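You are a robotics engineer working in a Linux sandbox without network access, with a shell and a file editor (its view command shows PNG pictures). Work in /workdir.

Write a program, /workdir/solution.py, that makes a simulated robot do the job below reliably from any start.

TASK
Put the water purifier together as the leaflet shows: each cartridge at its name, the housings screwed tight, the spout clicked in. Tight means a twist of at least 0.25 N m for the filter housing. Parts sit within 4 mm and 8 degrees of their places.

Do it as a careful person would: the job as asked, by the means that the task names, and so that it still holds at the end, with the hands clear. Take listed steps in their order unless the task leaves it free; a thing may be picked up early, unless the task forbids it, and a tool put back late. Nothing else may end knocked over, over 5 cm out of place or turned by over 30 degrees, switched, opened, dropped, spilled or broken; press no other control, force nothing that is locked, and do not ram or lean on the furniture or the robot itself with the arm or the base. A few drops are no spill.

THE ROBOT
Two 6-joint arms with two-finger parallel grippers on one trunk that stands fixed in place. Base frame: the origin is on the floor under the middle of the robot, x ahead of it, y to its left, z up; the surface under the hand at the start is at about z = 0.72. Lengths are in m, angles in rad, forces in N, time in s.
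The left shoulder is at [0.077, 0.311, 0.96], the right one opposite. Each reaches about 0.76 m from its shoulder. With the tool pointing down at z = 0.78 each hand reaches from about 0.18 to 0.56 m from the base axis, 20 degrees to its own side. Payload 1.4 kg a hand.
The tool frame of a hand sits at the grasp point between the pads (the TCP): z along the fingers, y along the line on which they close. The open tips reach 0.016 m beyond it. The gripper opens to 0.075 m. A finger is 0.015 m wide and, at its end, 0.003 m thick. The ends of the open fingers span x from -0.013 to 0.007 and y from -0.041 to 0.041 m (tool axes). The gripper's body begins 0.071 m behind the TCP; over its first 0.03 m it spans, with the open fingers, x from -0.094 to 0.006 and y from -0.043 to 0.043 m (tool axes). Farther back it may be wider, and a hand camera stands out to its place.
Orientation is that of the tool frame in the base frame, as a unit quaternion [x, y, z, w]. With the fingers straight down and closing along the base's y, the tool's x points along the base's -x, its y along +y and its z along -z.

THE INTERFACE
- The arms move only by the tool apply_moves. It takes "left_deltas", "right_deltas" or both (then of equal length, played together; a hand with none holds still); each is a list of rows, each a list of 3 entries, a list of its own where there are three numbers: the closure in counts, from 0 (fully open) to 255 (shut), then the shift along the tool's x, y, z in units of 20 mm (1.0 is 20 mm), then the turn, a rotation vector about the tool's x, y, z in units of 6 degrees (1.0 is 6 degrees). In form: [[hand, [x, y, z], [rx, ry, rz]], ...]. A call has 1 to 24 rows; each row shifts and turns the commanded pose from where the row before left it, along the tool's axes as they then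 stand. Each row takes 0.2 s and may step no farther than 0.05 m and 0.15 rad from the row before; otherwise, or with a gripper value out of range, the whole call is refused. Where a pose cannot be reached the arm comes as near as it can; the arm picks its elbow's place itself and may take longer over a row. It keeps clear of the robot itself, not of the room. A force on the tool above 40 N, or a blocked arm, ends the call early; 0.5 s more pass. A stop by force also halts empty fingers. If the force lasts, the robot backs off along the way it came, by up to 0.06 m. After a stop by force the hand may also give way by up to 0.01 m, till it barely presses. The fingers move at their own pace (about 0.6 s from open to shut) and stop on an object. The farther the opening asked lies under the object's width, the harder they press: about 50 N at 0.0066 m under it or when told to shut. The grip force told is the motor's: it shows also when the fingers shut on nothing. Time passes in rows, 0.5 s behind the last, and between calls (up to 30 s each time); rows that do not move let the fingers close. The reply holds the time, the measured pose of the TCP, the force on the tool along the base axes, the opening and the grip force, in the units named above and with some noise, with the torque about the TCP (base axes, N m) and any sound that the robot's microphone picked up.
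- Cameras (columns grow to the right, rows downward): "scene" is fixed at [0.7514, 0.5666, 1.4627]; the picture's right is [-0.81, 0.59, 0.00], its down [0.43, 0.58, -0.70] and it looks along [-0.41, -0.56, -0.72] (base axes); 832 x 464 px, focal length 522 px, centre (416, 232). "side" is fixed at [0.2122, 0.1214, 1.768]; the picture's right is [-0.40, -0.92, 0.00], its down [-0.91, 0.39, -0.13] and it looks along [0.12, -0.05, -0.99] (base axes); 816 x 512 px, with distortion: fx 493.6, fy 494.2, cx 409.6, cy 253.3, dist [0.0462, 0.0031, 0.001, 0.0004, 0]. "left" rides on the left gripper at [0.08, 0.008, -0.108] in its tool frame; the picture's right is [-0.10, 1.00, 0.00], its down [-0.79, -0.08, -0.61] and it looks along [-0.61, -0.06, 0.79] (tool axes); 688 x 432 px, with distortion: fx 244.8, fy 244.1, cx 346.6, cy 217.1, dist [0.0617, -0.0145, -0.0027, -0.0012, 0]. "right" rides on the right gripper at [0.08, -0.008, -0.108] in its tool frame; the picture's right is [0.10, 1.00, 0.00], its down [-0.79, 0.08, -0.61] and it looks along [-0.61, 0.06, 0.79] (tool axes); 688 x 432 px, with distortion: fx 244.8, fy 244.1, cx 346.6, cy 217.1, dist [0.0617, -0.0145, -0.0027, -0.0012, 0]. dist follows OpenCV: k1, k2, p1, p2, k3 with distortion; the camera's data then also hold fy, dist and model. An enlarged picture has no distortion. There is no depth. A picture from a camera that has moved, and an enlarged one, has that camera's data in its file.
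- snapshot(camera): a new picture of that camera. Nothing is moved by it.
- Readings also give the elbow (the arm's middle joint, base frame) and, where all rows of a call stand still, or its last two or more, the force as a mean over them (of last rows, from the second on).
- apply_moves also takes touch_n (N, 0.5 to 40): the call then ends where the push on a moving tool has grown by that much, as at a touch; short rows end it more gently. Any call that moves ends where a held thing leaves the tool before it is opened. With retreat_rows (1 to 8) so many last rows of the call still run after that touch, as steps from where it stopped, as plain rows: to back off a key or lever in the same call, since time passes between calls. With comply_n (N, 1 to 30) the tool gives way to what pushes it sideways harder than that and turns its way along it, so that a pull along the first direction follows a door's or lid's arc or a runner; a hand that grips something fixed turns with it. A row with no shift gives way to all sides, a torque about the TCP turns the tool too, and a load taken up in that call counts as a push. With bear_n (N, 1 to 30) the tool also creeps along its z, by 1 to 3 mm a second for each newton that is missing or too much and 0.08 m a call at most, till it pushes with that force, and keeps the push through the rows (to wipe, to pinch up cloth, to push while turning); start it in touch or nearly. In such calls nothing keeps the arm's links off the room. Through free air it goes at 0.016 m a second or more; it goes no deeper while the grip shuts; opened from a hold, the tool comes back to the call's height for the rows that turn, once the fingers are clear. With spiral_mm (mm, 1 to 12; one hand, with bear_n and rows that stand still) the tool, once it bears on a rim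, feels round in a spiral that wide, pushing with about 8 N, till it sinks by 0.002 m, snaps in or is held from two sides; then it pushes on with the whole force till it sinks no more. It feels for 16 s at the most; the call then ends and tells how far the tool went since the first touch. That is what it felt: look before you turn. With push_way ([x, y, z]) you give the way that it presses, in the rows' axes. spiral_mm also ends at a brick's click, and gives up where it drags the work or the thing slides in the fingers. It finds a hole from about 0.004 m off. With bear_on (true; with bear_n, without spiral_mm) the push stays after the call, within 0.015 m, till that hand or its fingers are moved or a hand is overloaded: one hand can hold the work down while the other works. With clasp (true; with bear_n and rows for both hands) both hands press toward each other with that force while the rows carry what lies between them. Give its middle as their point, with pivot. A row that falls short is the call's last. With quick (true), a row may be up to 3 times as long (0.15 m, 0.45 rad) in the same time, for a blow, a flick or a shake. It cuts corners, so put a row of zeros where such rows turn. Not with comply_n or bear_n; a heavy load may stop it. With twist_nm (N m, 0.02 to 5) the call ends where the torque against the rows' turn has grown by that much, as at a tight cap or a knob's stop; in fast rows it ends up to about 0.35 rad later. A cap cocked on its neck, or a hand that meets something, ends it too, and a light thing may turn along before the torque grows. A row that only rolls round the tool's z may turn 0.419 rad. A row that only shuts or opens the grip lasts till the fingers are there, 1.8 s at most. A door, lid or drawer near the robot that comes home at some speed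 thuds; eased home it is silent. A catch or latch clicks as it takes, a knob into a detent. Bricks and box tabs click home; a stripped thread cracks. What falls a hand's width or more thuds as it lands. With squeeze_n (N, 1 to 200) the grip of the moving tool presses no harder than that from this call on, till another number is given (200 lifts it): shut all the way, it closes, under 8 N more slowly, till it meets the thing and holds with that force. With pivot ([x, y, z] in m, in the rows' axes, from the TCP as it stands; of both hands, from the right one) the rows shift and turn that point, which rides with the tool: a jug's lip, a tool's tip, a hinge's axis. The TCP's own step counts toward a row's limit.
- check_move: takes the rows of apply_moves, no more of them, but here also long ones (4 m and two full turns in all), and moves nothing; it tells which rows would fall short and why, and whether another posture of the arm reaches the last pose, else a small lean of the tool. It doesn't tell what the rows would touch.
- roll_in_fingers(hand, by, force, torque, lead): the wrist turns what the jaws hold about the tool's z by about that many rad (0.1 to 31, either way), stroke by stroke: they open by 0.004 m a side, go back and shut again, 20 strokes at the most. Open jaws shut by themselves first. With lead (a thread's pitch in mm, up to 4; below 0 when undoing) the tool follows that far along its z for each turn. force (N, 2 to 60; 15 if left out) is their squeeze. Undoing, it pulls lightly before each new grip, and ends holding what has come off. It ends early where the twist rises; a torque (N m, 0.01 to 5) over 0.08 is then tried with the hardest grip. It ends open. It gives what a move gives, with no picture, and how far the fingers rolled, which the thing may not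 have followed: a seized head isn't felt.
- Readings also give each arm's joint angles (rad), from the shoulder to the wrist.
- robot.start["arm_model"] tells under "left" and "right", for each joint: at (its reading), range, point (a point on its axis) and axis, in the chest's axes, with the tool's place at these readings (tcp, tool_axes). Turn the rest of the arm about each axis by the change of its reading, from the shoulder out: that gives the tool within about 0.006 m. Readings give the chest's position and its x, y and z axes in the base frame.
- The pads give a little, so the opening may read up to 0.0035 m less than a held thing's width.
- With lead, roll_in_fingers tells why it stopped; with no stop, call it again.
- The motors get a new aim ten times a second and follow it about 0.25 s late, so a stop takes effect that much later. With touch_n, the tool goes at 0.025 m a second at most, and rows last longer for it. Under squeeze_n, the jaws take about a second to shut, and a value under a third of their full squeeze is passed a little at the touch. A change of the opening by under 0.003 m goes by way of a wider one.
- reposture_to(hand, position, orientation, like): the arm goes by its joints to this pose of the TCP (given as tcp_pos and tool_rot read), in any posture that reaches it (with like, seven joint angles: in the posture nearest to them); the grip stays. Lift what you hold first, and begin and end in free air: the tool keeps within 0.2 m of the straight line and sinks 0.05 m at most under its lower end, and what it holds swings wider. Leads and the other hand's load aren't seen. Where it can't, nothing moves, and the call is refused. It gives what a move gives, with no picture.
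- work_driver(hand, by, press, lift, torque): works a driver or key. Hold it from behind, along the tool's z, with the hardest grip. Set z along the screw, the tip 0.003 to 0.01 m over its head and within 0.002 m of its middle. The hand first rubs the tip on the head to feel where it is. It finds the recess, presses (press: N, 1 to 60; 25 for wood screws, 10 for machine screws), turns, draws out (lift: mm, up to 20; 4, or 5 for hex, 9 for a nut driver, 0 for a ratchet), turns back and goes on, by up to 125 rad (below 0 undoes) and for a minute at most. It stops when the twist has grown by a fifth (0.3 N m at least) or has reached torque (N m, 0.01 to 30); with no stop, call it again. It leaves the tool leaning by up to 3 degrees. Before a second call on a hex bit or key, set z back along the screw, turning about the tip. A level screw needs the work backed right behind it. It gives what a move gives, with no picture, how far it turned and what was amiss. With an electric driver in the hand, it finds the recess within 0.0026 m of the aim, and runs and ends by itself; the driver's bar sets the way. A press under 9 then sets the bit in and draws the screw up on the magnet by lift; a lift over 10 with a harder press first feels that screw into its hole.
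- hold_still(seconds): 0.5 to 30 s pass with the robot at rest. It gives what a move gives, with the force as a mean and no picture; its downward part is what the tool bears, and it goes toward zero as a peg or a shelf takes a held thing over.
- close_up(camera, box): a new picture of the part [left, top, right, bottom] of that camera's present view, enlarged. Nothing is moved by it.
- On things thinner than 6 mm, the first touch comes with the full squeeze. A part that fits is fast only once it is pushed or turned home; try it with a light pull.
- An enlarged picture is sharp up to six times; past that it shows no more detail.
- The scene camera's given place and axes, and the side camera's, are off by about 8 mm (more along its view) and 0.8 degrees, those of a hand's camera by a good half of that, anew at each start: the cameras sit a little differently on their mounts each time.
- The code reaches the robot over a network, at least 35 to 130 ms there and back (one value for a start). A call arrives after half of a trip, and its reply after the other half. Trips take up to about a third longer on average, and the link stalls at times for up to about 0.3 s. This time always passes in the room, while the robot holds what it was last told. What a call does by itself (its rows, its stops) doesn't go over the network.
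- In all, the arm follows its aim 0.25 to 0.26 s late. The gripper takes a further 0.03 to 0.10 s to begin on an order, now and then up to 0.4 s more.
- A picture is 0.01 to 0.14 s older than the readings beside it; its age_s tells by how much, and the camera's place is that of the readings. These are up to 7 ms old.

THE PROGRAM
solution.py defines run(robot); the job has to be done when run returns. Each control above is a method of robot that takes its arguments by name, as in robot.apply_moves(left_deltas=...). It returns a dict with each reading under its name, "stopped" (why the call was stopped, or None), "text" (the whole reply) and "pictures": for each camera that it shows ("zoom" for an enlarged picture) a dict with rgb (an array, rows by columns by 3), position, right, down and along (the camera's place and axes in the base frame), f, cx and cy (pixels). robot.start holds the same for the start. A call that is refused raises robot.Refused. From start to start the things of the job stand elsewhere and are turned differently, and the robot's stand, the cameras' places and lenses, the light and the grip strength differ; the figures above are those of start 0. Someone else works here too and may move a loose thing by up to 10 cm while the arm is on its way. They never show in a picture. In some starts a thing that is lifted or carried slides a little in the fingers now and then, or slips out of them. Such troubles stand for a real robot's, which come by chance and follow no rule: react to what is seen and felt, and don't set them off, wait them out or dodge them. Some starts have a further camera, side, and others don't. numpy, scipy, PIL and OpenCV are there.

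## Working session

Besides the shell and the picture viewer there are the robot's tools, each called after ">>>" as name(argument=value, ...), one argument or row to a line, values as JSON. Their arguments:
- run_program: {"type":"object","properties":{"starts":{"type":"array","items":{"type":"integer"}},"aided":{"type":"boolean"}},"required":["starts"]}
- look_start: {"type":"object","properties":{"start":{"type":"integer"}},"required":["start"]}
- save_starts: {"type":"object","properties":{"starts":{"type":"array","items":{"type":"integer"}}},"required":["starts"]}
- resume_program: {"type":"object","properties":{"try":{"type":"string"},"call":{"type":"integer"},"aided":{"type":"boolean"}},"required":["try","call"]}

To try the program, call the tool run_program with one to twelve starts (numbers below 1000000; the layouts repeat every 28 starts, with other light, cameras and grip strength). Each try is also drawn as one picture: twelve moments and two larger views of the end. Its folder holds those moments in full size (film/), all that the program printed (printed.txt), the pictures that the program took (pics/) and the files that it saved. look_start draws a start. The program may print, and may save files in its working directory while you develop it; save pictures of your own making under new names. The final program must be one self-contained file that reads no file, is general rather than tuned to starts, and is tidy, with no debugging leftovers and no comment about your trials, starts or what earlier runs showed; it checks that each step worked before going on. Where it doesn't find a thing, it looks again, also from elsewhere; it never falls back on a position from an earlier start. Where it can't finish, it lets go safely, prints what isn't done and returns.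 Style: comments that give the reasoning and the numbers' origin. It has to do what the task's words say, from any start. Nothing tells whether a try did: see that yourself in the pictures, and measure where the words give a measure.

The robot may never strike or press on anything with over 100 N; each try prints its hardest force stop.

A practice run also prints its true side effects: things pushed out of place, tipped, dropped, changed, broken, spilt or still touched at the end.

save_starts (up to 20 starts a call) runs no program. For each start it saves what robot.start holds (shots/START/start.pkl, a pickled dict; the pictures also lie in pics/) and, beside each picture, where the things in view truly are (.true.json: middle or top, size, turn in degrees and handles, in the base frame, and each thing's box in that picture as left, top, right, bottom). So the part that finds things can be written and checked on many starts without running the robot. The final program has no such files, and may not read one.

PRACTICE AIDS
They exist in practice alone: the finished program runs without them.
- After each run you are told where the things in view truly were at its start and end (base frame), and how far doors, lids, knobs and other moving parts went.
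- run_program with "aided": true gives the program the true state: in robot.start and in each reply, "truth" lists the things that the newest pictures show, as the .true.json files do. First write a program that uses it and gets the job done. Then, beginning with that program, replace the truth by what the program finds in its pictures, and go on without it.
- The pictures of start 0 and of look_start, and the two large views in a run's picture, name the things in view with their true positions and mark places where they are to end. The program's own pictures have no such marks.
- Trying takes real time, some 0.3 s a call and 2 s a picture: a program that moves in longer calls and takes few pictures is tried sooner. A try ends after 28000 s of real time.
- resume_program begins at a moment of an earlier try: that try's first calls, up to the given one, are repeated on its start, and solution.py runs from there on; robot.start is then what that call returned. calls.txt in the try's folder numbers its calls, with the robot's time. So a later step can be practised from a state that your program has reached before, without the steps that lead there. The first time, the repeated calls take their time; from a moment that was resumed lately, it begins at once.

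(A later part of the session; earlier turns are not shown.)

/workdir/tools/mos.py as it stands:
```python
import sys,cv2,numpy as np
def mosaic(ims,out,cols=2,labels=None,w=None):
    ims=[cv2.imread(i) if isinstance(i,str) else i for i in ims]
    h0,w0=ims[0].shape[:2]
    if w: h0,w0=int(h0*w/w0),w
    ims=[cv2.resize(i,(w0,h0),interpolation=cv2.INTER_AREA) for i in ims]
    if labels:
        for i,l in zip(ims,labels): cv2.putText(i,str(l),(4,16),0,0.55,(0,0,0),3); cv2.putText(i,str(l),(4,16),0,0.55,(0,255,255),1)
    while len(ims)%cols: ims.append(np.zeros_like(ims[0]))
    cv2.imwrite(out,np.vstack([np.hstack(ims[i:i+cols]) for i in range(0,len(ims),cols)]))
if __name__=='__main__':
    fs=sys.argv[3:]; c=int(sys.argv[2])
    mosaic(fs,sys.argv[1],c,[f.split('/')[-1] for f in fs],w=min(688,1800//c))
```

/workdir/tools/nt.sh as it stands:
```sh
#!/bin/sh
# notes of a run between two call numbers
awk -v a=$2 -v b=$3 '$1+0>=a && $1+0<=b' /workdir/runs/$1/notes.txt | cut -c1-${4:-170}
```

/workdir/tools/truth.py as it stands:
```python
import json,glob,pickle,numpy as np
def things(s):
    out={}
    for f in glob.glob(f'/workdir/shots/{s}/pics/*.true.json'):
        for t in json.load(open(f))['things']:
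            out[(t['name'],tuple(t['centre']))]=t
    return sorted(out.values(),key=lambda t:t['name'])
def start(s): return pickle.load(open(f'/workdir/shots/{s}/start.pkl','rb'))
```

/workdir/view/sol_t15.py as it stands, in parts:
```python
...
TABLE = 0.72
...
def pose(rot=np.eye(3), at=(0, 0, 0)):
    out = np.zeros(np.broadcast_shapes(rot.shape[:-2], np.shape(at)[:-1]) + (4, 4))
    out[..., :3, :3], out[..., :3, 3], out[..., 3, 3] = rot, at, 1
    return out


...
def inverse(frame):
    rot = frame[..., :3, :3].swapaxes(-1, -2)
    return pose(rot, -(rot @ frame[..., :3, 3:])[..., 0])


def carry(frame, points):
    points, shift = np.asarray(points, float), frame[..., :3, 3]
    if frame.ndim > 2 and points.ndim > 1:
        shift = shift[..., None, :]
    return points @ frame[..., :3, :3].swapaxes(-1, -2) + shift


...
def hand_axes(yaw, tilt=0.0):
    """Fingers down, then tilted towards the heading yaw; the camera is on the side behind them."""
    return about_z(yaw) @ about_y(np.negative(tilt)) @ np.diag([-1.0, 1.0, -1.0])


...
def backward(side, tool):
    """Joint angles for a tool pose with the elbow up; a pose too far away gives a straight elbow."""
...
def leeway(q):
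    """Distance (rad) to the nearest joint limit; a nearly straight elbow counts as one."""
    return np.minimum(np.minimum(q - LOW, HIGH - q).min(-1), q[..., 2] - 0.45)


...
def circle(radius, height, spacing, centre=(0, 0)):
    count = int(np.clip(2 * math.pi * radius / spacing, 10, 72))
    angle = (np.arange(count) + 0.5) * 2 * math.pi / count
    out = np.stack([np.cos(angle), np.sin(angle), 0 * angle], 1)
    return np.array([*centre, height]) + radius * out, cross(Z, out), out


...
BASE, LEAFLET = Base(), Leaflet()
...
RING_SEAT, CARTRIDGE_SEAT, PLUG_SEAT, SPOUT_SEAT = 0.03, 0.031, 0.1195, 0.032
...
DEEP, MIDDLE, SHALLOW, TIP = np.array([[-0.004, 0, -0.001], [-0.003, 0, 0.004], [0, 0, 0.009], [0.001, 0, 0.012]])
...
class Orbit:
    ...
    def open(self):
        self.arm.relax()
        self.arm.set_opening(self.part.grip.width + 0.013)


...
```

```bash
cd /workdir; export OMP_NUM_THREADS=1; cat > /tmp/t16.py <<'E'
exec(open('/workdir/tools/off.py').read())
print(BASE.socket,BASE.socket_top,BASE.top)
for lean,h in ((10,.152),(20,.152),(25,.152),(30,.152),(30,.146),(35,.146),(40,.146),(40,.14),(50,.14)):
    out=[]
    for rise in (.04,.03):
      for off in (0,30,60):
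        D=np.arange(.3,.7,.002); rot=hand_axes(np.radians(off),np.radians(lean))
        tools=pose(rot,np.stack([.06+D,-.3+0*D,TABLE+SPOUT_SEAT+h+rise+0*D],1)-rot@DEEP)
        ok=leeway(backward(-1,tools))>.07; out.append(round(D[ok].max(),3) if ok.any() else 0)
    hold=pose(hand_axes(0,np.radians(lean)),Z*h-hand_axes(0,np.radians(lean))@DEEP)
    sl=lambda r,z:round(float(((lambda u:(u[:,0]-.08)/(u[:,2]+.108))(carry(inverse(hold),circle(r,z,1)[0]))).max()),3)
    arch=np.array([[-(.028-.032*math.cos(a)),0,.169+.032*math.sin(a)] for a in np.linspace(0,math.pi,19)])
    print(lean,h,out,'slope foot',sl(.005,0),'socket',sl(.011,-.005),'body gap arch side',round(carry(inverse(hold),arch)[:,2].min()+.071,3),'shank side',round(carry(inverse(hold),arch*[-1,1,1])[:,2].min()+.071,3))
E
python3 /tmp/t16.py; ls runs/030_start10/fit_* | tail -22 | tr '\n' ' '; sh tools/nt.sh 030_start10 791 860 150 | grep -v "surprise\|observe\|examine\|candidate" | head -40
```

```text
(0.1219, 0.032) 0.0499 0.03
10 0.152 [np.float64(0.478), np.float64(0.476), np.float64(0.468), np.float64(0.484), np.float64(0.484), np.float64(0.476)] slope foot -0.207 socket -0.179 body gap arch side 0.016 shank side 0.026
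20 0.152 [np.float64(0.524), np.float64(0.518), np.float64(0.498), np.float64(0.528), np.float64(0.522), np.float64(0.504)] slope foot -0.111 socket -0.082 body gap arch side 0.012 shank side 0.032
25 0.152 [np.float64(0.546), np.float64(0.536), np.float64(0.51), np.float64(0.55), np.float64(0.542), np.float64(0.514)] slope foot -0.064 socket -0.033 body gap arch side 0.011 shank side 0.035
30 0.152 [np.float64(0.57), np.float64(0.556), np.float64(0.52), np.float64(0.574), np.float64(0.562), np.float64(0.526)] slope foot -0.016 socket 0.015 body gap arch side 0.009 shank side 0.037
30 0.146 [np.float64(0.572), np.float64(0.56), np.float64(0.524), np.float64(0.576), np.float64(0.564), np.float64(0.528)] slope foot -0.03 socket 0.002 body gap arch side 0.004 shank side 0.032
35 0.146 [np.float64(0.596), np.float64(0.58), np.float64(0.534), np.float64(0.6), np.float64(0.584), np.float64(0.538)] slope foot 0.016 socket 0.05 body gap arch side 0.003 shank side 0.035
40 0.146 [np.float64(0.618), np.float64(0.6), np.float64(0.546), np.float64(0.622), np.float64(0.604), np.float64(0.55)] slope foot 0.063 socket 0.098 body gap arch side 0.002 shank side 0.038
40 0.14 [np.float64(0.62), np.float64(0.602), np.float64(0.548), np.float64(0.624), np.float64(0.606), np.float64(0.552)] slope foot 0.046 socket 0.081 body gap arch side -0.002 shank side 0.034
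50 0.14 [np.float64(0.664), np.float64(0.64), np.float64(0.57), np.float64(0.666), np.float64(0.644), np.float64(0.574)] slope foot 0.136 socket 0.176 body gap arch side -0.002 shank side 0.041
runs/030_start10/fit_0782.jpg runs/030_start10/fit_0786.jpg runs/030_start10/fit_0791.jpg runs/030_start10/fit_0796.jpg runs/030_start10/fit_0804.jpg runs/030_start10/fit_0805.jpg runs/030_start10/fit_0819.jpg runs/030_start10/fit_0831.jpg runs/030_start10/fit_0844.jpg runs/030_start10/fit_0848.jpg runs/030_start10/fit_0853.jpg runs/030_start10/fit_0862.jpg runs/030_start10/fit_0865.jpg runs/030_start10/fit_0867.jpg runs/030_start10/fit_0879.jpg runs/030_start10/fit_0882.jpg runs/030_start10/fit_0884.jpg runs/030_start10/fit_0887.jpg runs/030_start10/fit_0891.jpg runs/030_start10/fit_0910.jpg runs/030_start10/fit_0913.jpg runs/030_start10/fit_0924.jpg 791 SITS housing [ 0.298 -0.32  -0.981] [-0.325  0.422]
791 wall 2860 robot 2499
791 ===== click the spout in 1608
791 PLAN spout 3.721 right 25 True [0.49  0.029 0.752] 1 0
791 travel left 1 1 1 [0.3 0.4 1. ]
793 travel right 1 1 1 [ 0.279 -0.319  0.957]
799 settle [ 1.2 -0.5  1.6] -> [-0.1 -0.7  1.6] [ 0.1   -0.17   0.153] 1
800 gripped spout 0.0078 48
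801 travel right 1 1 1 [0.488 0.026 0.942]
805 held spout (0.8 210 1.9 [-2.6  7.6  4.3  1.9 -0.2  1.1])
818 settle [-2.1 -1.3 -3.6] -> [ 0.6 -1.2  0.8] [ 0.528 -0.721 -0.075] 12
819 held spout (0.8 209 1.7 [-1.1 -7.9  1.3 -3.4 -0.2 -1. ])
819 ALIGN spout [2.1 1.4] 7.755 [-1.2 -1.2] 2
830 settle [3.5 2.4 4.8] -> [-0.5  1.6  1.2] [ 0.743 -0.534  0.177] 11
831 held spout (0.81 212 1.7 [-1.3 -0.2  1.4  0.2  0.4 -0.1])
831 ALIGN spout [-0.71   0.495] 3.71 [-0.411 -0.822] 2
843 settle [-0.555  0.611  0.71 ] -> [ 0.5 -1.4 -3.9] [ 0.59  -0.38  -0.224] 12
844 held spout (0.8 207 2.1 [ 2.6 22.5 -2.6  3.1 -0.4 -1.2])
844 ALIGN spout [-1.4 -2.1] -1.29 [0.529 0.315] 2
847 settle [-2.5 -3.  -4.3] -> [-0.3 -0.3 -1. ] [ 0.267 -0.042  0.076] 3
848 held spout (0.83 219 3 [-0.9  1.2  1.5 -2.2 -0.1 -0.8])
848 ALIGN spout [1.1 0.5] 4.079 [ 0.014 -0.363] 2
852 settle [1.4 0.8 1.1] -> [ 0.205 -0.858 -0.222] [ 0.188  0.327 -0.012] 4
853 held spout (0.85 225 2.6 [ 0.4 -2.5 -1.2 -0.3  0.5 -0. ])
853 ALIGN spout [-0.335  0.275] 2.946 [ 0.207 -0.299] 2
855 PUSH spout 0.012 [ 0.8  1.1 -9.5] [7.8 5.1 2.1]
856 PUSH spout 0.0189 [  0.9   0.3 -17. ] [7.5 6.  2.2]
857 CLICK 4 False [2.1 1.4 2.8]
858 SOUND (heard: snap)
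858 CLICK 8 True [-1.5 -0.8  9.4]
```

```bash
cd /workdir; ls; wc -l src/*.py; cat tools/mk.sh; cat exp/full.py
```

```text
__pycache__
exp
pics
runs
shots
solution.py
src
src_bak_026
src_bak_028
src_bak_029
src_bak_030
src_bak_031
src_bak_031b
src_bak_032
start0
tools
view
   122 src/00_head.py
   297 src/10_arm.py
   388 src/20_shapes.py
   200 src/30_view.py
   166 src/40_map.py
   180 src/50_find.py
   100 src/60_room.py
    98 src/70_parts.py
   179 src/80_eyes.py
   117 src/82_hands.py
   208 src/84_survey.py
   158 src/86_plan.py
   192 src/87_carry.py
   254 src/88_fit.py
   134 src/89_turn.py
    89 src/90_job.py
  2882 total
#!/bin/sh
cd /workdir; cat src/*.py tools/harness.py exp/$1.py > solution.py; python3 -m py_compile solution.py
class Cap(BaseException): pass
def guarded(robot,body,wall=3600,troubles=6):
    import traceback
    robot=Rec(robot); J=Job(Link(robot)); P=Job.attempt; C=Link.call
    def persist(s,step,*a):
        try: return P(s,step,*a)
        finally: robot.save()
    def call(s,name,**k):
        if _tm.time()-robot.t0>wall or sum(' TROUBLE ' in t for t in _NOTES)>troubles: raise Cap()
        return C(s,name,**k)
    Job.attempt=persist; Link.call=call
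    try: body(J)
    except Cap: note('CAP'); print('CAP')
    except Exception: note('CRASH',traceback.format_exc()); print(traceback.format_exc())
    finally: robot.save(); print('time',J.link.readings['time_s'],'calls',len(robot.log),_NOTES[-1],'cpu',round(_tm.process_time()))
def run(robot): guarded(robot,Job.work,4200,7)
```

```bash
cd /workdir; cat src/87_carry.py; cat src/70_parts.py
```

```text
# ---------------------------------------------------------------- carrying

def about_place(at, radius, *heights):
    """Points around the axis of a pose."""
    return carry(at, np.vstack([circle(radius, height, 1)[0] for height in heights]))


class Porter(Planner):
    """Picks parts up, brings them to their places and sets them down."""

    def go_to_work(self, arm, tool, opening=None):
        self.tried = [(arm, self.chart.joints(arm.side, tool))]
        self.make_room(arm)
        self.travel(arm, tool, opening)
        arm.resync()

    def come_near(self, arm, part, tool, spare=0.016):
        """Bring the open hand to its stand-off from a tool pose at the part; returns the shift."""
        at = self.where(part)
        way = self.approaches(arm, part, at, tool[None])[1][0]
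        if self.strain(arm, part, at, tool[None], (0, way / 2), spare + 0.004)[0] == np.inf:
            spare = 0.009
        self.go_to_work(arm, shifted(tool, way), part.grip.width + spare)
        return way

    def close_in(self, arm, tool, way):
        self.glide(arm, shifted(tool, unit(way) * 0.012))
        self.glide(arm, tool, 0.004)
        # Few tries: the hand may be touching something, and the fingers make up for what is left.
        self.settle(arm, tool, np.zeros(3), unit(way), 0.001, 5)

    def grips(self, arm, part):
        """The pads give, so the opening reads up to 0.0035 m less than the width."""
        return abs(arm.opening - part.grip.width + 0.001) < 0.0035

    def close_on(self, arm, part, squeeze):
        """Returns whether the fingers have the part; if not, they open again."""
        arm.set_opening(0, squeeze)
        note("gripped", part.name, arm.opening, arm.reading("finger_force"))
        if self.grips(arm, part):
            return True
        # Too wide, they have met a flange or a board under the place; too narrow, they were above it.
        part.trim = np.clip(part.trim + math.copysign(0.0015, arm.opening - part.grip.width), -0.003, 0.003)
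        arm.set_opening(min(max(arm.opening, part.grip.width) + 0.012, FULL_OPENING))
        return False

    def inspect(self, arm, part):
        """Look at a loose part from close by. Returns whether it lies as was thought."""
        before = part.mark.pose
        rivals, axis = part.rivals(before), 1 if part is self.spout else 2
        view = self.picture(arm, np.vstack([corners(part.shape, at, 0.03) for at in [before] + rivals[::4]]))
        rivals = [at for at in rivals if at[:3, axis] @ before[:3, axis] < 0.95]
        if rivals:
            share, mark, _ = self.examine([view], part, rivals)
            if share > max(part.shape.plain - 0.1, self.examine([view], part, [before])[0] + 0.08):
                part.mark = mark
        seen = self.observe(view, part)
        view.forget()
        if not seen:
            part.mark = None
            raise Trouble(f"the {part.name} is not where it was")
        self.chart.solve()
        return length(self.offset(part, before)) < 0.012 and length((part.mark.pose - before)[:3, axis]) < 0.2

    def offset(self, part, place):
        return (self.where(part) - place)[:3, 3]

    def lift(self, arm, part, least=0.0):
        """Take the held part straight up, off whatever it stands in or over."""
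        at = self.where(part)
        # Under a load the arm ends up to 0.01 m low, and the part may have slid.
        tops = [where[2, 3] + other.shape.height + 0.025 for other, where in self.known(part, self.base)
                if length(self.offset(part, where)[:2]) < 0.015]
        rise = max(least, max(tops + [TABLE + BASE.peg_top + 0.01]) - at[2, 3] if at[2, 2] > 0.9 else 0)
        if rise > 0:
            self.glide(arm, shifted(self.tool(arm), Z * rise))

    def pick(self, plan):
        """Grasp a part as planned, unless it lies otherwise or the fingers miss it. Returns whether it is held."""
        arm, part = plan.arm, plan.part
        way = self.come_near(arm, part, self.where(part) @ plan.take)
        as_thought = self.inspect(arm, part) if part.mark else not self.base_moved(arm)
        if not as_thought:
            return False
        at = self.where(part)
        self.close_in(arm, shifted(at @ plan.take, Z * part.trim), way)
        if not self.close_on(arm, part, part.grip.squeeze):
            self.shunned += self.tried
            part.mark = part.mark and resting(part.shape, at, 0.005)
            self.back_off(arm, part)
            return False
        in_hand = inverse(self.tool(arm)) @ at @ plan.turned
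        # The pads have pushed the part to the middle, and turned all but the thin ring square to them.
        pinch = Z * carry(part.grip.holds[plan.hold], part.grip.pad)[2]
        square = np.eye(3) if part.shape is RING else swing(in_hand[:3, 2], unit(in_hand[:3, 2] * [1, 0, 1]))
        part.in_hand = pose(square @ in_hand[:3, :3], carry(in_hand, pinch) * [1, 0, 1]) @ pose(at=-pinch)
        part.holder, part.hold, part.origin, part.grasp, part.mark = arm, plan.hold, at, part.in_hand, None
        if part is self.spout:
            part.shape = SPOUT_FOOT
        elif stands(at) and part.shape is not RING:
            self.vacated.append((*at[:2, 3], part.shape.radius + 0.012))
        return True

    def unhand(self, part):
        part.holder = None
        if part is self.spout:
            part.shape = STORED_SPOUT if part.seat is None else SPOUT

    def let_go(self, arm, part, at):
        """Open the hand and take it away from a part that rests at this pose."""
        arm.set_opening(part.grip.width + 0.011)
        self.unhand(part)
        part.mark = resting(part.shape, at, 0.003)
        self.back_off(arm, part)

    def back_off(self, arm, part):
        tool = self.tool(arm)
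        self.glide(arm, shifted(tool, self.approaches(arm, part, self.where(part), tool[None])[1][0]), 0.01)

    def set_down(self, arm, part, place, put):
        sunk = max((place - put @ part.in_hand)[2, 3], 0)
        self.go_to_work(arm, shifted(put, Z * (LIFT + sunk)))
        self.find_held(arm, part)
        self.glide(arm, self.over(part, place, 0.016), 0.008)
        # A board may lie under it: the soft joints make up for its 0.008 m.
        self.glide(arm, self.over(part, place, -0.003), 0.003)
        note("set down", part.name, (self.where(part) - place)[:3, 3] * 1e3, np.array(arm.reading("wrist_force")))
        arm.relax()
        self.let_go(arm, part, self.where(part))

    def base_moved(self, arm):
        """Check on the base: from where the hand is, and if it does not show there, from above."""
        before, views = self.base.mark.pose, []
        seen = self.look(arm, None, [self.base])
        while not seen and len(views) < 3:
            views.append(self.peer(about_place(before, 0.2, 0), views))
            seen = self.find_base(views)
        for view in views:
            view.forget()
        if not seen:
            raise Trouble("the base is not where it was")
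        step = difference(self.base.mark.pose, before)
        return length(step[3:]) > 0.015 or length(step[:3]) > 0.1

    def find_held(self, arm, part):
        """Look for the held part where it was taken, and else all round the fingers."""
        top = min(part.shape.height, 0.1)
        return any(self.look(arm, about_place(self.where(part), part.shape.radius + margin, -margin, top + margin), [part], True)
                   for margin in (0.012, 0.04))

    def check_held(self, arm, part):
        """A part that has slid by 15 mm or pivoted by 17 degrees has to be taken afresh."""
        if self.find_held(arm, part):
            moved = part.grip.holds[part.hold] @ part.in_hand
            if part is self.spout or moved[2, 2] > 0.955 and abs(moved[2, 3]) < 0.015:
                return
        raise Trouble(f"the {part.name} has slipped in the fingers")

    def porch(self, arm, part, hover):
        """A tool pose beside this one over the base, from which a housing that has slid down in the
        fingers is seen before it can sweep the plug off."""
        turns = np.add.outer([0, 0.5, -0.5], [math.pi / 2, -math.pi / 2]).ravel()
        shifts = about_z(turns) @ self.base.mark.pose[:3, 0] * 0.075
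        at, tools, balls = hover @ part.in_hand, np.array([hover] * len(turns)), part.carried_balls()
        gap = gaps(carry(shifted(tools, shifts), balls[:, :3]), balls[:, 3], self.obstacles(arm, parked=True)).min(1)
        costs = (self.strain(arm, part, at, tools, (shifts, shifts / 2)) + 2 * abs(np.cos(turns))
                 + 8 * np.linalg.norm(self.offset(part, at) - shifts, axis=1) + np.where(gap > -0.025, -40 * gap, np.inf))
        note("PORCH", costs)
        return shifted(hover, shifts[costs.argmin()]) if costs.min() < np.inf else hover

    def fetch(self, parts, seat, rise):
        """Get one of these like parts into a hand, by rise over a seat on the base (a housing: beside
        that place; the spout: perhaps turned). Returns the arm and the part."""
        for _ in range(10):
            held = [part for part in parts if part.holder]
            plan = self.plan(held or parts, self.base.mark.pose @ seat, rise)
            arm, part, hover = plan.arm, plan.part, shifted(plan.put, Z * rise)
            if not held and self.pick(plan):
                self.lift(arm, part, LIFT)
            if part.holder and not plan.to_goal and part is not self.spout:
                self.set_down(arm, part, plan.place, plan.put)
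            elif part.holder:
                stop = self.porch(arm, part, hover) if part.shape is HOUSING else hover
                self.go_to_work(arm, stop)
                if not self.base_moved(arm):
                    if length((self.tool(arm) - stop)[:3, 3]) > 0.025:
                        self.go_to_work(arm, stop)
                    self.check_held(arm, part)
                    return arm, part
        raise Trouble(f"the {parts[0].name} does not get to its place")
# ---------------------------------------------------------------- the parts and how they are held

# Heights of the fitted parts' feet over the table, from fits to pictures. A housing comes to rest
# on the start of its thread and goes down 7 mm in three turns.
RING_SEAT, CARTRIDGE_SEAT, PLUG_SEAT, SPOUT_SEAT = 0.03, 0.031, 0.1195, 0.032
THREAD_START, HOUSING_SEAT = 0.042, 0.035
TIP_CORNERS = np.array([[0.006, 0, -0.003], [0.006, 0, 0.0155], [-0.0023, 0, 0.0156], [-0.0122, 0, 0.0069]])
SPINS = pose(about_z(np.radians(np.arange(0, 360, 10))))


class Grip:
    """Holds are poses of the tool in the part's frame: a height on its axis that lies at the point
    pad between the fingers, and a lean about the line on which they close.

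    A lean of 10 to 25 degrees lets the camera see the foot of the part best. Leaning the other
    way, or so far that the place under the foot leaves the picture, a hold cannot fit the part.
    """

    def __init__(self, width, squeeze, stand_off, places, leans, spins=(0,), by_tips=False):
        self.width, self.squeeze, self.stand_off, self.pad = width, squeeze, stand_off, places[0][1]
        holds, leaning, costs = [], [], []
        for (height, pad, cost), lean, spin in itertools.product(places, np.radians(leans), np.radians(spins)):
            rot = hand_axes(spin, lean)
            lowest = ((TIP_CORNERS - pad) @ rot[2]).min() if by_tips else 0
            hold = pose(rot, Z * (height - lowest) - rot @ pad)
            # The gripper's body begins 0.071 m behind the TCP.
            if by_tips or carry(inverse(hold), circle(width / 2, 0, 1)[0])[:, 2].min() > -0.062:
                holds.append(hold)
                leaning.append(lean)
                costs.append(cost)
        self.holds, self.leans, self.costs = np.array(holds), np.array(leaning), np.array(costs)
        # The camera sits at x = 0.08, z = -0.108 in the tool frame and sees slopes x / z of up to 0.04.
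        under = carry(inverse(self.holds), circle(max(width / 2, 0.02), -0.02, 1)[0])
        slopes = ((under[..., 0] - 0.08) / (under[..., 2] + 0.108)).max(1)
        costs = 2 * np.maximum(0.15 - self.leans, 0) + 2.5 * np.maximum(self.leans - 0.42, 0) + 8 * np.maximum(slopes + 0.03, 0)
        self.fitting_costs = np.where((self.leans >= 0) & (self.leans < 1.1) & (slopes < 0.04), costs, np.inf)


LEANS = [-135, -120, -105, -90, -75, -60, -45, -30, -15, 0, 10, 20, 30, 40, 50, 60, 75, 90, 105, 120, 135]
# Points between the pads, in the middle of their width, from deep in the hand to near the tips.
DEEP, MIDDLE, SHALLOW, TIP = np.array([[-0.004, 0, -0.001], [-0.003, 0, 0.004], [0, 0, 0.009], [0.001, 0, 0.012]])
RING_GRIP = Grip(0.055, 45, 0.03, [(-0.001, TIP, 0), (0.0015, TIP, 0.5)], [0, 10, 20, 30, 40], by_tips=True)
PLUG_GRIP = Grip(0.015, 20, 0.035, [(0.0185, SHALLOW, 0)], LEANS[3:-1], by_tips=True)
CARTRIDGE_GRIP = Grip(0.0346, 25, 0.055, [(0.07, MIDDLE, 0), (0.05, MIDDLE, 0.1), (0.05, SHALLOW, 0.4)], LEANS[1:-1])
HOUSING_GRIP = Grip(0.0512, 45, 0.065, [(0.108, DEEP, 0), (0.075, DEEP, 0.15), (0.066, SHALLOW, 0.4)], LEANS)
SPOUT_GRIP = Grip(0.008, 50, 0.075, [(0.152, DEEP, 0)], [0, 10, 20, 25, 30, 40, 50], [-90, 90])
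# From the arch's side, the spout's own tail hides its foot unless the hand leans by 20 degrees or better more.
SPOUT_GRIP.fitting_costs += np.select([SPOUT_GRIP.holds[:, 1, 0] > 0, SPOUT_GRIP.leans > 0.4, SPOUT_GRIP.leans > 0.3], [0, 0.2, 0.8], np.inf)


class Part:
    """A part lies about (mark), has been fitted (seat, a pose on the base), or is in a hand (holder,
    hold): it came from origin, the pads took it in the pose grasp, and it was last seen at in_hand.

    tilts are those of its axis (degrees) at which it can rest, floors the heights it may rest on.
    """

    def __init__(self, name, shape, grip=None, colour=None, tilts=(0,), floors=(TABLE + 0.004,)):
        self.name, self.shape, self.grip, self.colour, self.tilts, self.floors = name, shape, grip, colour, tilts, floors
        self.mark = self.holder = self.hold = self.in_hand = self.grasp = self.origin = self.seat = None
        self.turns, self.trim, self.tight = 0.0, 0.0, False

    def carried_balls(self):
        """In the tool frame. A housing is heavy and smooth, so it gets room to slide down in the fingers."""
        balls = self.shape.balls()
        return moved_balls(self.in_hand, np.vstack([balls, balls[0] - [0, 0, 0.03, 0]]) if self.shape is HOUSING else balls)

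    def stances(self, yaws):
        """Its poses at rest around the origin, with this many headings of a tilted axis."""
        return [self.shape.stance(math.radians(tilt), yaw, floor) for tilt in self.tilts for floor in self.floors
                for yaw in np.arange(yaws if tilt % 180 else 1) * 2 * math.pi / yaws]

    def rivals(self, at):
        """The poses that colour alone cannot tell from this one."""
        middle = carry(at, self.shape.middle)
        if isinstance(self.shape, Spout):
            return list(about_axis(at[:3, 3], at, np.radians(np.arange(0, 360, 15))))
        if self.shape is PLUG:
            return [shifted(stance, middle * [1, 1, 0]) for stance in self.stances(12)]
        if self.shape is RING and middle[2] > TABLE + 0.024:
            # On a neck it may be wedged (by up to 8 degrees) or hang from the rim (16).
            return [upright(*middle[:2], TABLE + BASE.top)] + [
                shifted(RING.stance(tilt, yaw, TABLE + BASE.top), middle * [1, 1, 0])
                for tilt in np.radians([8, 16]) for yaw in np.arange(8) * math.pi / 4]
        if abs(at[2, 2]) > 0.5:
            return [at]
        turns = np.add.outer([0, math.pi] if self.shape is HOUSING else [0], [-0.13, 0, 0.13]).ravel()
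        return list(about_axis(middle, at, turns))


def ease(q, gap):
    """Cost of a posture from its room to the joint limits and to other things (m), a bent wrist, and
    an arm that is stretched out or across the chest, where it is hard to move by a millimetre."""
    room = leeway(q)
    costs = (0.03 / np.maximum(room - 0.04, 1e-3) + 0.004 / (np.abs(gap) + 0.002)
             + 0.25 * (q[..., 4] - math.pi / 2) ** 2 + 0.03 * q[..., 5] ** 2
             + 10 * np.maximum(1.1 - q[..., 2], 0) ** 3 + 3 * np.maximum(q[..., 0] - 0.9, 0) ** 2)
    return np.where((room > 0.07) & (gap > 0), costs, np.inf)
```

```bash
cd /workdir; cat src/88_fit.py src/90_job.py
```

```text
# ---------------------------------------------------------------- fitting the parts

def at_height(seat, height):
    return pose(seat[:3, :3], [*seat[:2, 3], height])


class Fitter(Porter):
    """Puts parts on and into the base. Seats and entries are poses on the thing that takes the part."""

    def align(self, arm, part, anchor, entry, height, tolerance, top):
        """Hold the part this high over an entry of the anchor; returns how high it is. Each picture
        shows both, up to top over the part's foot, so the arm's own errors drop out.

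        The thin spout is aimed along the arc on which the shoulder alone lowers it, since no other
        joint has to break loose on that way.
        """
        for _ in range(8):
            place, way = self.where(anchor) @ entry, arm.fall(part.in_hand[:3, 3]) if part is self.spout else -Z
            way = way / -way[2]
            self.settle(arm, self.over(part, shifted(place, -way * height)), part.in_hand[:3, 3], unit(way), 0.7 * tolerance)
            seen = self.look(arm, about_place(place, 0.034, -0.005, height + top), [part, anchor])
            if anchor not in seen and not self.look(arm, None, [anchor]):
                raise Trouble(f"the {anchor.name} is not where it was")
            off = self.offset(part, self.where(anchor) @ entry)
            miss = length(off + way * off[2])
            note("ALIGN", part.name, (off + way * off[2])[:2] * 1e3, off[2] * 1e3, np.degrees(self.where(part)[:2, 2]), len(seen))
            if miss < tolerance and abs(off[2] - height) < 0.0022:
                break
        if miss > 2 * tolerance + 0.0005:
            raise Trouble(f"the {part.name} does not come to rest over its place")
        return off[2]

    def push(self, arm, part, place, depth, **options):
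        """Aim the held part this far below a pose; returns how deep it got. The joints are soft
        (0.35 N a mm), so a part that meets a rim is pressed with a few newtons only."""
        self.glide(arm, self.over(part, place, -depth), 0.003, **options)
        note("PUSH", part.name, depth, self.offset(part, place) * 1e3, np.array(arm.reading("wrist_force")))
        return -self.offset(part, place)[2]

    def insert(self, arm, part, anchor, entry, depth, tolerance, top):
        """Push the held part home, depth below the entry.

        Aimed 12 mm in, a part that stands on the rim reads as under 7 mm in and one that has entered
        as over 9. On the rim it creeps towards the shoulder, so most tries aim a little farther out.
        """
        beyond = np.zeros(3)
        for out in (0.0002, 0.0012, 0, 0.002, -0.001, 0.001, 0, -0.002):
            aside = beyond + out * unit((self.where(part)[:3, 3] - shoulder(arm.side)) * [1, 1, 0])
            aim = shifted(entry, aside @ self.where(anchor)[:3, :3])
            height = self.align(arm, part, anchor, aim, 0.003, tolerance, top)
            if part is self.spout:
                arm.dip((height + 0.004) / -arm.fall(part.in_hand[:3, 3])[2])
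            rim = at_height(self.where(part), (self.where(anchor) @ aim)[2, 3])
            if self.push(arm, part, rim, 0.012) > 0.0075:
                for force in (None, -4 * Z):
                    if self.push(arm, part, at_height(self.where(part), rim[2, 3]), depth + 0.001, force=force) > depth - 0.0025:
                        return
            else:
                beyond = self.depth_error(arm, part, anchor, entry, top)
            self.push(arm, part, at_height(self.where(part), rim[2, 3]), -0.005)
        raise Trouble(f"the {part.name} does not go in")

    def depth_error(self, arm, part, anchor, entry, top):
        """The camera is least sure of how far away a part is. If one that stands on the rim seems
        to be under it (by more than the chamfer's 1.5 mm), it is seen that much too far away."""
        arm.relax()
        self.look(arm, about_place(self.where(anchor) @ entry, 0.034, -0.005, top), [part, anchor])
        under = -self.offset(part, self.where(anchor) @ entry)[2] - 0.0015
        sight = self.offset(part, self.tool(arm) @ self.chart.on_hand(self.lenses[arm]))
        note("UNDER", under * 1e3, self.offset(part, self.where(anchor) @ entry) * 1e3)
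        return unit(sight) * np.clip(under, -0.003, 0.006)

    def find_at(self, part, seat, arm=None):
        """Look for a part at a seat: with this arm where it is, then from above until the part is
        seen to sit there. Its mark tells what was found."""
        # Meanwhile it counts as seated, for it may hide the base and be in an arm's way.
        views, before, part.seat, part.mark = [], part.seat, seat, None
        try:
            while len(views) < 3 and not (part.mark and self.sits(part, seat)):
                points = corners(part.shape, self.base.mark.pose @ seat, 0.015)
                views.append(self.picture(arm, points) if arm and not views else self.peer(points, views))
                self.spot(views[-1], part, part.shape.plain - 0.06 - 0.04 * len(views))
        finally:
            part.seat = before

    def spot(self, view, part, least):
        """Bring the base and a part at its seat up to date, if this share of its outline shows."""
        if self.observe(view, self.base):
            self.chart.solve()
        if part.mark:
            self.observe(view, part)
        else:
            place = self.where(part)
            share, mark, fits = self.examine([view], part, part.rivals(place) if part.shape is RING else [place])
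            if share > least:
                part.mark = mark
                self.chart.add(view, mark, fits[0][1])
        self.chart.solve()
        view.forget()

    def release(self, arm, part, seat):
        self.let_go(arm, part, self.base.mark.pose @ seat)
        # Only a view from above tells which way the spout's arch points.
        self.find_at(part, seat, None if part is self.spout else arm)

    def sits(self, part, seat):
        """The task allows 4 mm and 8 degrees. A plug has up to 2.8 mm of play, with its cartridge's.
        A housing that has stayed on the neck's rim is 3.5 mm or more off at half its height."""
        off = inverse(self.base.mark.pose @ seat) @ part.mark.pose
        note("SITS", part.name, off[:3, 3] * 1e3, np.degrees(off[:2, 2]), math.degrees(heading(off[:3, 0])))
        if part is self.spout:
            return abs(heading(off[:3, 0])) < math.radians(3)
        aside = length(carry(off, HOUSING.middle * (part.shape is HOUSING))[:2])
        wide, high = {PLUG: (0.0035, 0.0025), HOUSING: (0.0024, 0.0035)}.get(part.shape, (0.0025, 0.0025))
        return aside < wide and abs(off[2, 3]) < high and off[2, 2] > 0.9976

    def fitted_at(self, parts, seat):
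        return next((part for part in parts if part.seat is not None and length((part.seat - seat)[:2, 3]) < 0.02), None)

    def amiss_at(self, parts, seat):
        """Those of these parts that are in a hand, or at the seat without being fitted."""
        return [part for part in parts if part.holder or part.mark and length(self.offset(part, self.base.mark.pose @ seat)[:2]) < 0.04]

    def put_ring(self, rings, seat):
        """The ring has 0.6 mm of play and wedges when pushed, so it is let fall from just over the rim."""
        rim = at_height(seat, BASE.neck_top)
        arm, part = self.fetch(rings, shifted(rim, Z * 0.002), 0.025)
        self.align(arm, part, self.base, rim, 0.003, 0.0003, 0.012)
        self.release(arm, part, seat)

    def put_cartridge(self, cartridges, seat):
        arm, part = self.fetch(cartridges, seat, 0.04)
        self.insert(arm, part, self.base, at_height(seat, BASE.peg_top), BASE.peg_top - CARTRIDGE_SEAT, 0.0006, 0.04)
        arm.relax()
        self.release(arm, part, seat)

    def put_plug(self, plugs, seat):
        """The plug is aimed at the cartridge's own top, which has 1.4 mm of play on the base."""
        arm, part = self.fetch(plugs, seat, 0.03)
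        host = self.fitted_at(self.cartridges, seat)
        host.mark = resting(host.shape, self.where(host), 0.002, 0.0003)
        try:
            top = host.shape.height
            self.insert(arm, part, host, pose(at=Z * top), CARTRIDGE_SEAT + top - PLUG_SEAT, 0.0004, 0.03)
            host.seat = inverse(self.base.mark.pose) @ host.mark.pose
        finally:
            host.mark = None
        arm.relax()
        self.release(arm, part, seat)

    def check_plug(self, seat):
        """A plug lies loose in its cartridge, and cannot be seen once the housing is on."""
        plug = self.fitted_at(self.plugs, seat)
        self.find_at(plug, plug.seat)
        seen, plug.mark = plug.mark, None
        if not seen:
            plug.seat = None
            raise Trouble("an end plug has come off its cartridge")

    def lower_housing(self, housings, seat):
        """Bring a housing down over its plug, where there is 5 mm of play. Returns the arm and the part."""
        self.link.heard = ""
        self.check_plug(seat)
        rim, above = at_height(seat, BASE.neck_top), PLUG_SEAT + PLUG.height + 0.016
        arm, part = self.fetch(housings, at_height(seat, 0.04), above - 0.04)
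        self.settle(arm, self.over(part, self.base.mark.pose @ rim, above - BASE.neck_top), part.in_hand[:3, 3], Z, 0.002)
        self.check_held(arm, part)
        if "thud" in self.link.heard:
            raise Trouble("something has fallen, perhaps the plug")
        self.settle(arm, self.over(part, self.base.mark.pose @ rim, above - BASE.neck_top), part.in_hand[:3, 3], Z, 0.001)
        for height in (0.07, 0.012):
            if self.push(arm, part, self.base.mark.pose @ rim, -height) < -height - 0.008:
                raise Trouble("the housing does not go over its cartridge")
        return arm, part

    def retake_housing(self, part, seat):
        """Ease a housing that has stayed on its neck's rim off it. Returns the arm and the part."""
        for _ in range(3):
            plan = self.plan([part], self.where(part), 0.02)
            if self.pick(plan._replace(take=inverse(plan.place) @ plan.put) if plan.to_goal else plan):
                if not plan.to_goal or length(self.offset(part, self.base.mark.pose @ seat)) > 0.012:
                    break
                # It may have caught in the thread, so it is turned back as it rises.
                self.glide(plan.arm, shifted(about_axis(self.where(part)[:3, 3], self.tool(plan.arm), 0.15), Z * 0.006), 0.004)
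                self.check_held(plan.arm, part)
                return plan.arm, part
        raise Trouble("the housing is not on its neck")

    def put_housing(self, housings, seat):
        """A push would drift onto the neck's rim, so the housing is let fall the last 5 mm."""
        amiss = self.amiss_at(housings, seat)
        arm, part = self.retake_housing(amiss[0], seat) if amiss else self.lower_housing(housings, seat)
        self.align(arm, part, self.base, at_height(seat, BASE.neck_top), 0.003, 0.0008, 0.14)
        self.release(arm, part, seat)

    def put_spout(self, seat):
        """The catch also keeps it from turning. Where no hand can take it from its block to stand
        square, it first goes in turned, and is then drawn out and put in again with a new hold."""
        if self.where(self.spout) is None:
            raise Trouble("the spout is not to be seen")
        arm, part = self.fetch([self.spout], seat, 0.04)
        self.link.heard, part.seat = "", seat @ pose(about_z(self.yaw_on_base(part)))
        self.insert(arm, part, self.base, at_height(seat, BASE.socket_top), BASE.socket_top - SPOUT_SEAT, 0.0006, 0.1)
        self.click_in(arm)
        part.seat = seat @ pose(about_z(self.yaw_on_base(part)))
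        try:
            self.release(arm, part, part.seat)
            part.seat = seat @ pose(about_z(self.yaw_on_base(part)))
            note("SPOUT YAW", math.degrees(self.yaw_on_base(part)))
        finally:
            part.mark = None

    def spout_is_in(self):
        """Its heading is seen to about 2 degrees, which leaves 5.5 of the 8 that are allowed."""
        spout = self.spout
        return spout.seat is not None and not spout.holder and self.clicked() and abs(self.yaw_on_base(spout)) < math.radians(5.5)

    def clicked(self):
        """The spout's catch snaps as it takes and pops as it lets go."""
        return self.link.heard.rfind("snap") > self.link.heard.rfind("pop")

    def click_in(self, arm):
        """Press harder and harder until the catch snaps; past 12 N the spout pivots in the fingers."""
        for force in (4, 8, 12):
            if not self.clicked():
                self.glide(arm, shifted(self.tool(arm), -0.002 * Z), 0.003, force=-force * Z)
                note("CLICK", force, self.clicked(), np.array(arm.reading("wrist_force")))
        arm.relax()
        if not self.clicked():
            raise Trouble("the spout does not click in")

    def yaw_on_base(self, part):
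        return heading((inverse(self.base.mark.pose) @ self.where(part))[:3, 0])

    def install(self, parts, seat, put):
        """Have one of these like parts put at the seat, and see it there."""
        lost = [part for part in self.missing() if part in parts]
        if lost:
            # It may have slipped into its place, where a survey does not look.
            self.find_at(lost[0], seat)
        for attempt in range(5):
            loose = [part for part in parts if part.mark or part.holder]
            # A part that is in the hand, or amiss at the seat, has to be dealt with first.
            first = self.amiss_at(parts, seat)[:1]
            if first and first[0].mark and self.sits(first[0], seat):
                first[0].seat, first[0].mark = seat, None
                return
            if not first and (attempt or not loose):
                raise Trouble(f"the {parts[0].name} is not to be seen")
            if attempt < 4:
                put(first or loose, seat)
        raise Trouble(f"the {parts[0].name} does not sit right")


# ---------------------------------------------------------------- the job

class Job(Turner):
    def to_do(self):
        """The leaflet's steps that are left; within each, the neck that is hardest to reach comes first."""
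        def reach(neck):
            return min(length(carry(self.base.mark.pose, [*BASE.necks[neck], 0]) - shoulder(side)) for side in SIDE.values())

        necks = sorted(range(3), key=reach, reverse=True) if self.base.mark else range(3)
        steps = [] if self.bare is not None else [("find the parts", self.survey)]
        for height, put in ((RING_SEAT, self.put_ring), (CARTRIDGE_SEAT, self.put_cartridge),
                            (PLUG_SEAT, self.put_plug), (THREAD_START, self.put_housing)):
            for neck in necks:
                # The labels read sediment, carbon, mineral, towards the socket.
                parts = {RING_SEAT: self.rings, CARTRIDGE_SEAT: self.cartridges[neck:neck + 1],
                         PLUG_SEAT: self.plugs, THREAD_START: self.housings}[height]
                seat = upright(*BASE.necks[neck], height)
                fitted = self.fitted_at(parts, seat)
                if not fitted:
                    steps.append((f"fit the {parts[0].name} at neck {neck + 1}", self.install, parts, seat, put))
                if parts is self.housings and not (fitted and fitted.tight):
                    steps.append((f"tighten the housing at neck {neck + 1}", self.tighten, seat))
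        if not self.spout_is_in():
            steps.append(("click the spout in, arch to the front", self.put_spout, upright(*BASE.socket, SPOUT_SEAT)))
        return steps

    def free_hands(self):
        """Set down what the hands still hold, and open them. The spout cannot stand, so it is kept."""
        for arm in self.arms:
            part = self.held_by(arm)
            if part and not self.grips(arm, part):
                self.unhand(part)
            elif part:
                self.lift(arm, part)
                if part is not self.spout:
                    plan = self.plan([part])
                    self.set_down(arm, part, plan.place, plan.put)
            if not self.held_by(arm) and arm.closure == 255:
                arm.relax()
                arm.set_opening(arm.opening + 0.013)

    def attempt(self, mishaps, step, *arguments):
        """Do a step; after mishaps, first free the hands and take stock if need be. Returns whether it worked."""
        try:
            if mishaps and self.bare is not None:
                self.free_hands()
                if (self.missing() or mishaps > 1) and not self.spout.holder:
                    self.survey()
            step(*arguments)
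        except Trouble as trouble:
            print(f"Mishap: {trouble}.")
            note("TROUBLE", str(trouble))
            self.shunned += self.tried
            return False
        self.tried, self.shunned = [], []
        return True

    def put_spout_back(self):
        arm, part = self.spout.holder, self.spout
        if arm:
            self.travel(arm, part.origin @ pose(at=Z * LIFT) @ inverse(part.in_hand))
            self.push(arm, part, part.origin, 0.001)
            self.let_go(arm, part, part.origin)

    def leave(self):
        for step in (self.free_hands, self.put_spout_back, *(functools.partial(self.park, arm) for arm in self.arms)):
            try:
                step()
            except Trouble as trouble:
                print(f"While clearing away: {trouble}.")

    def work(self):
        tries, mishaps = collections.Counter(), 0
        while self.to_do():
            name, *step = self.to_do()[0]
            tries[name] += 1
            if tries[name] > 6:
                break
            note("=====", name, self.link.readings["time_s"])
            mishaps = 0 if self.attempt(mishaps, *step) else mishaps + 1
        self.leave()
        left = "; ".join(step[0] for step in self.to_do())
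        print(f"Not done: {left}." if left else "The purifier is put together.")


def run(robot):
    Job(Link(robot)).work()
```

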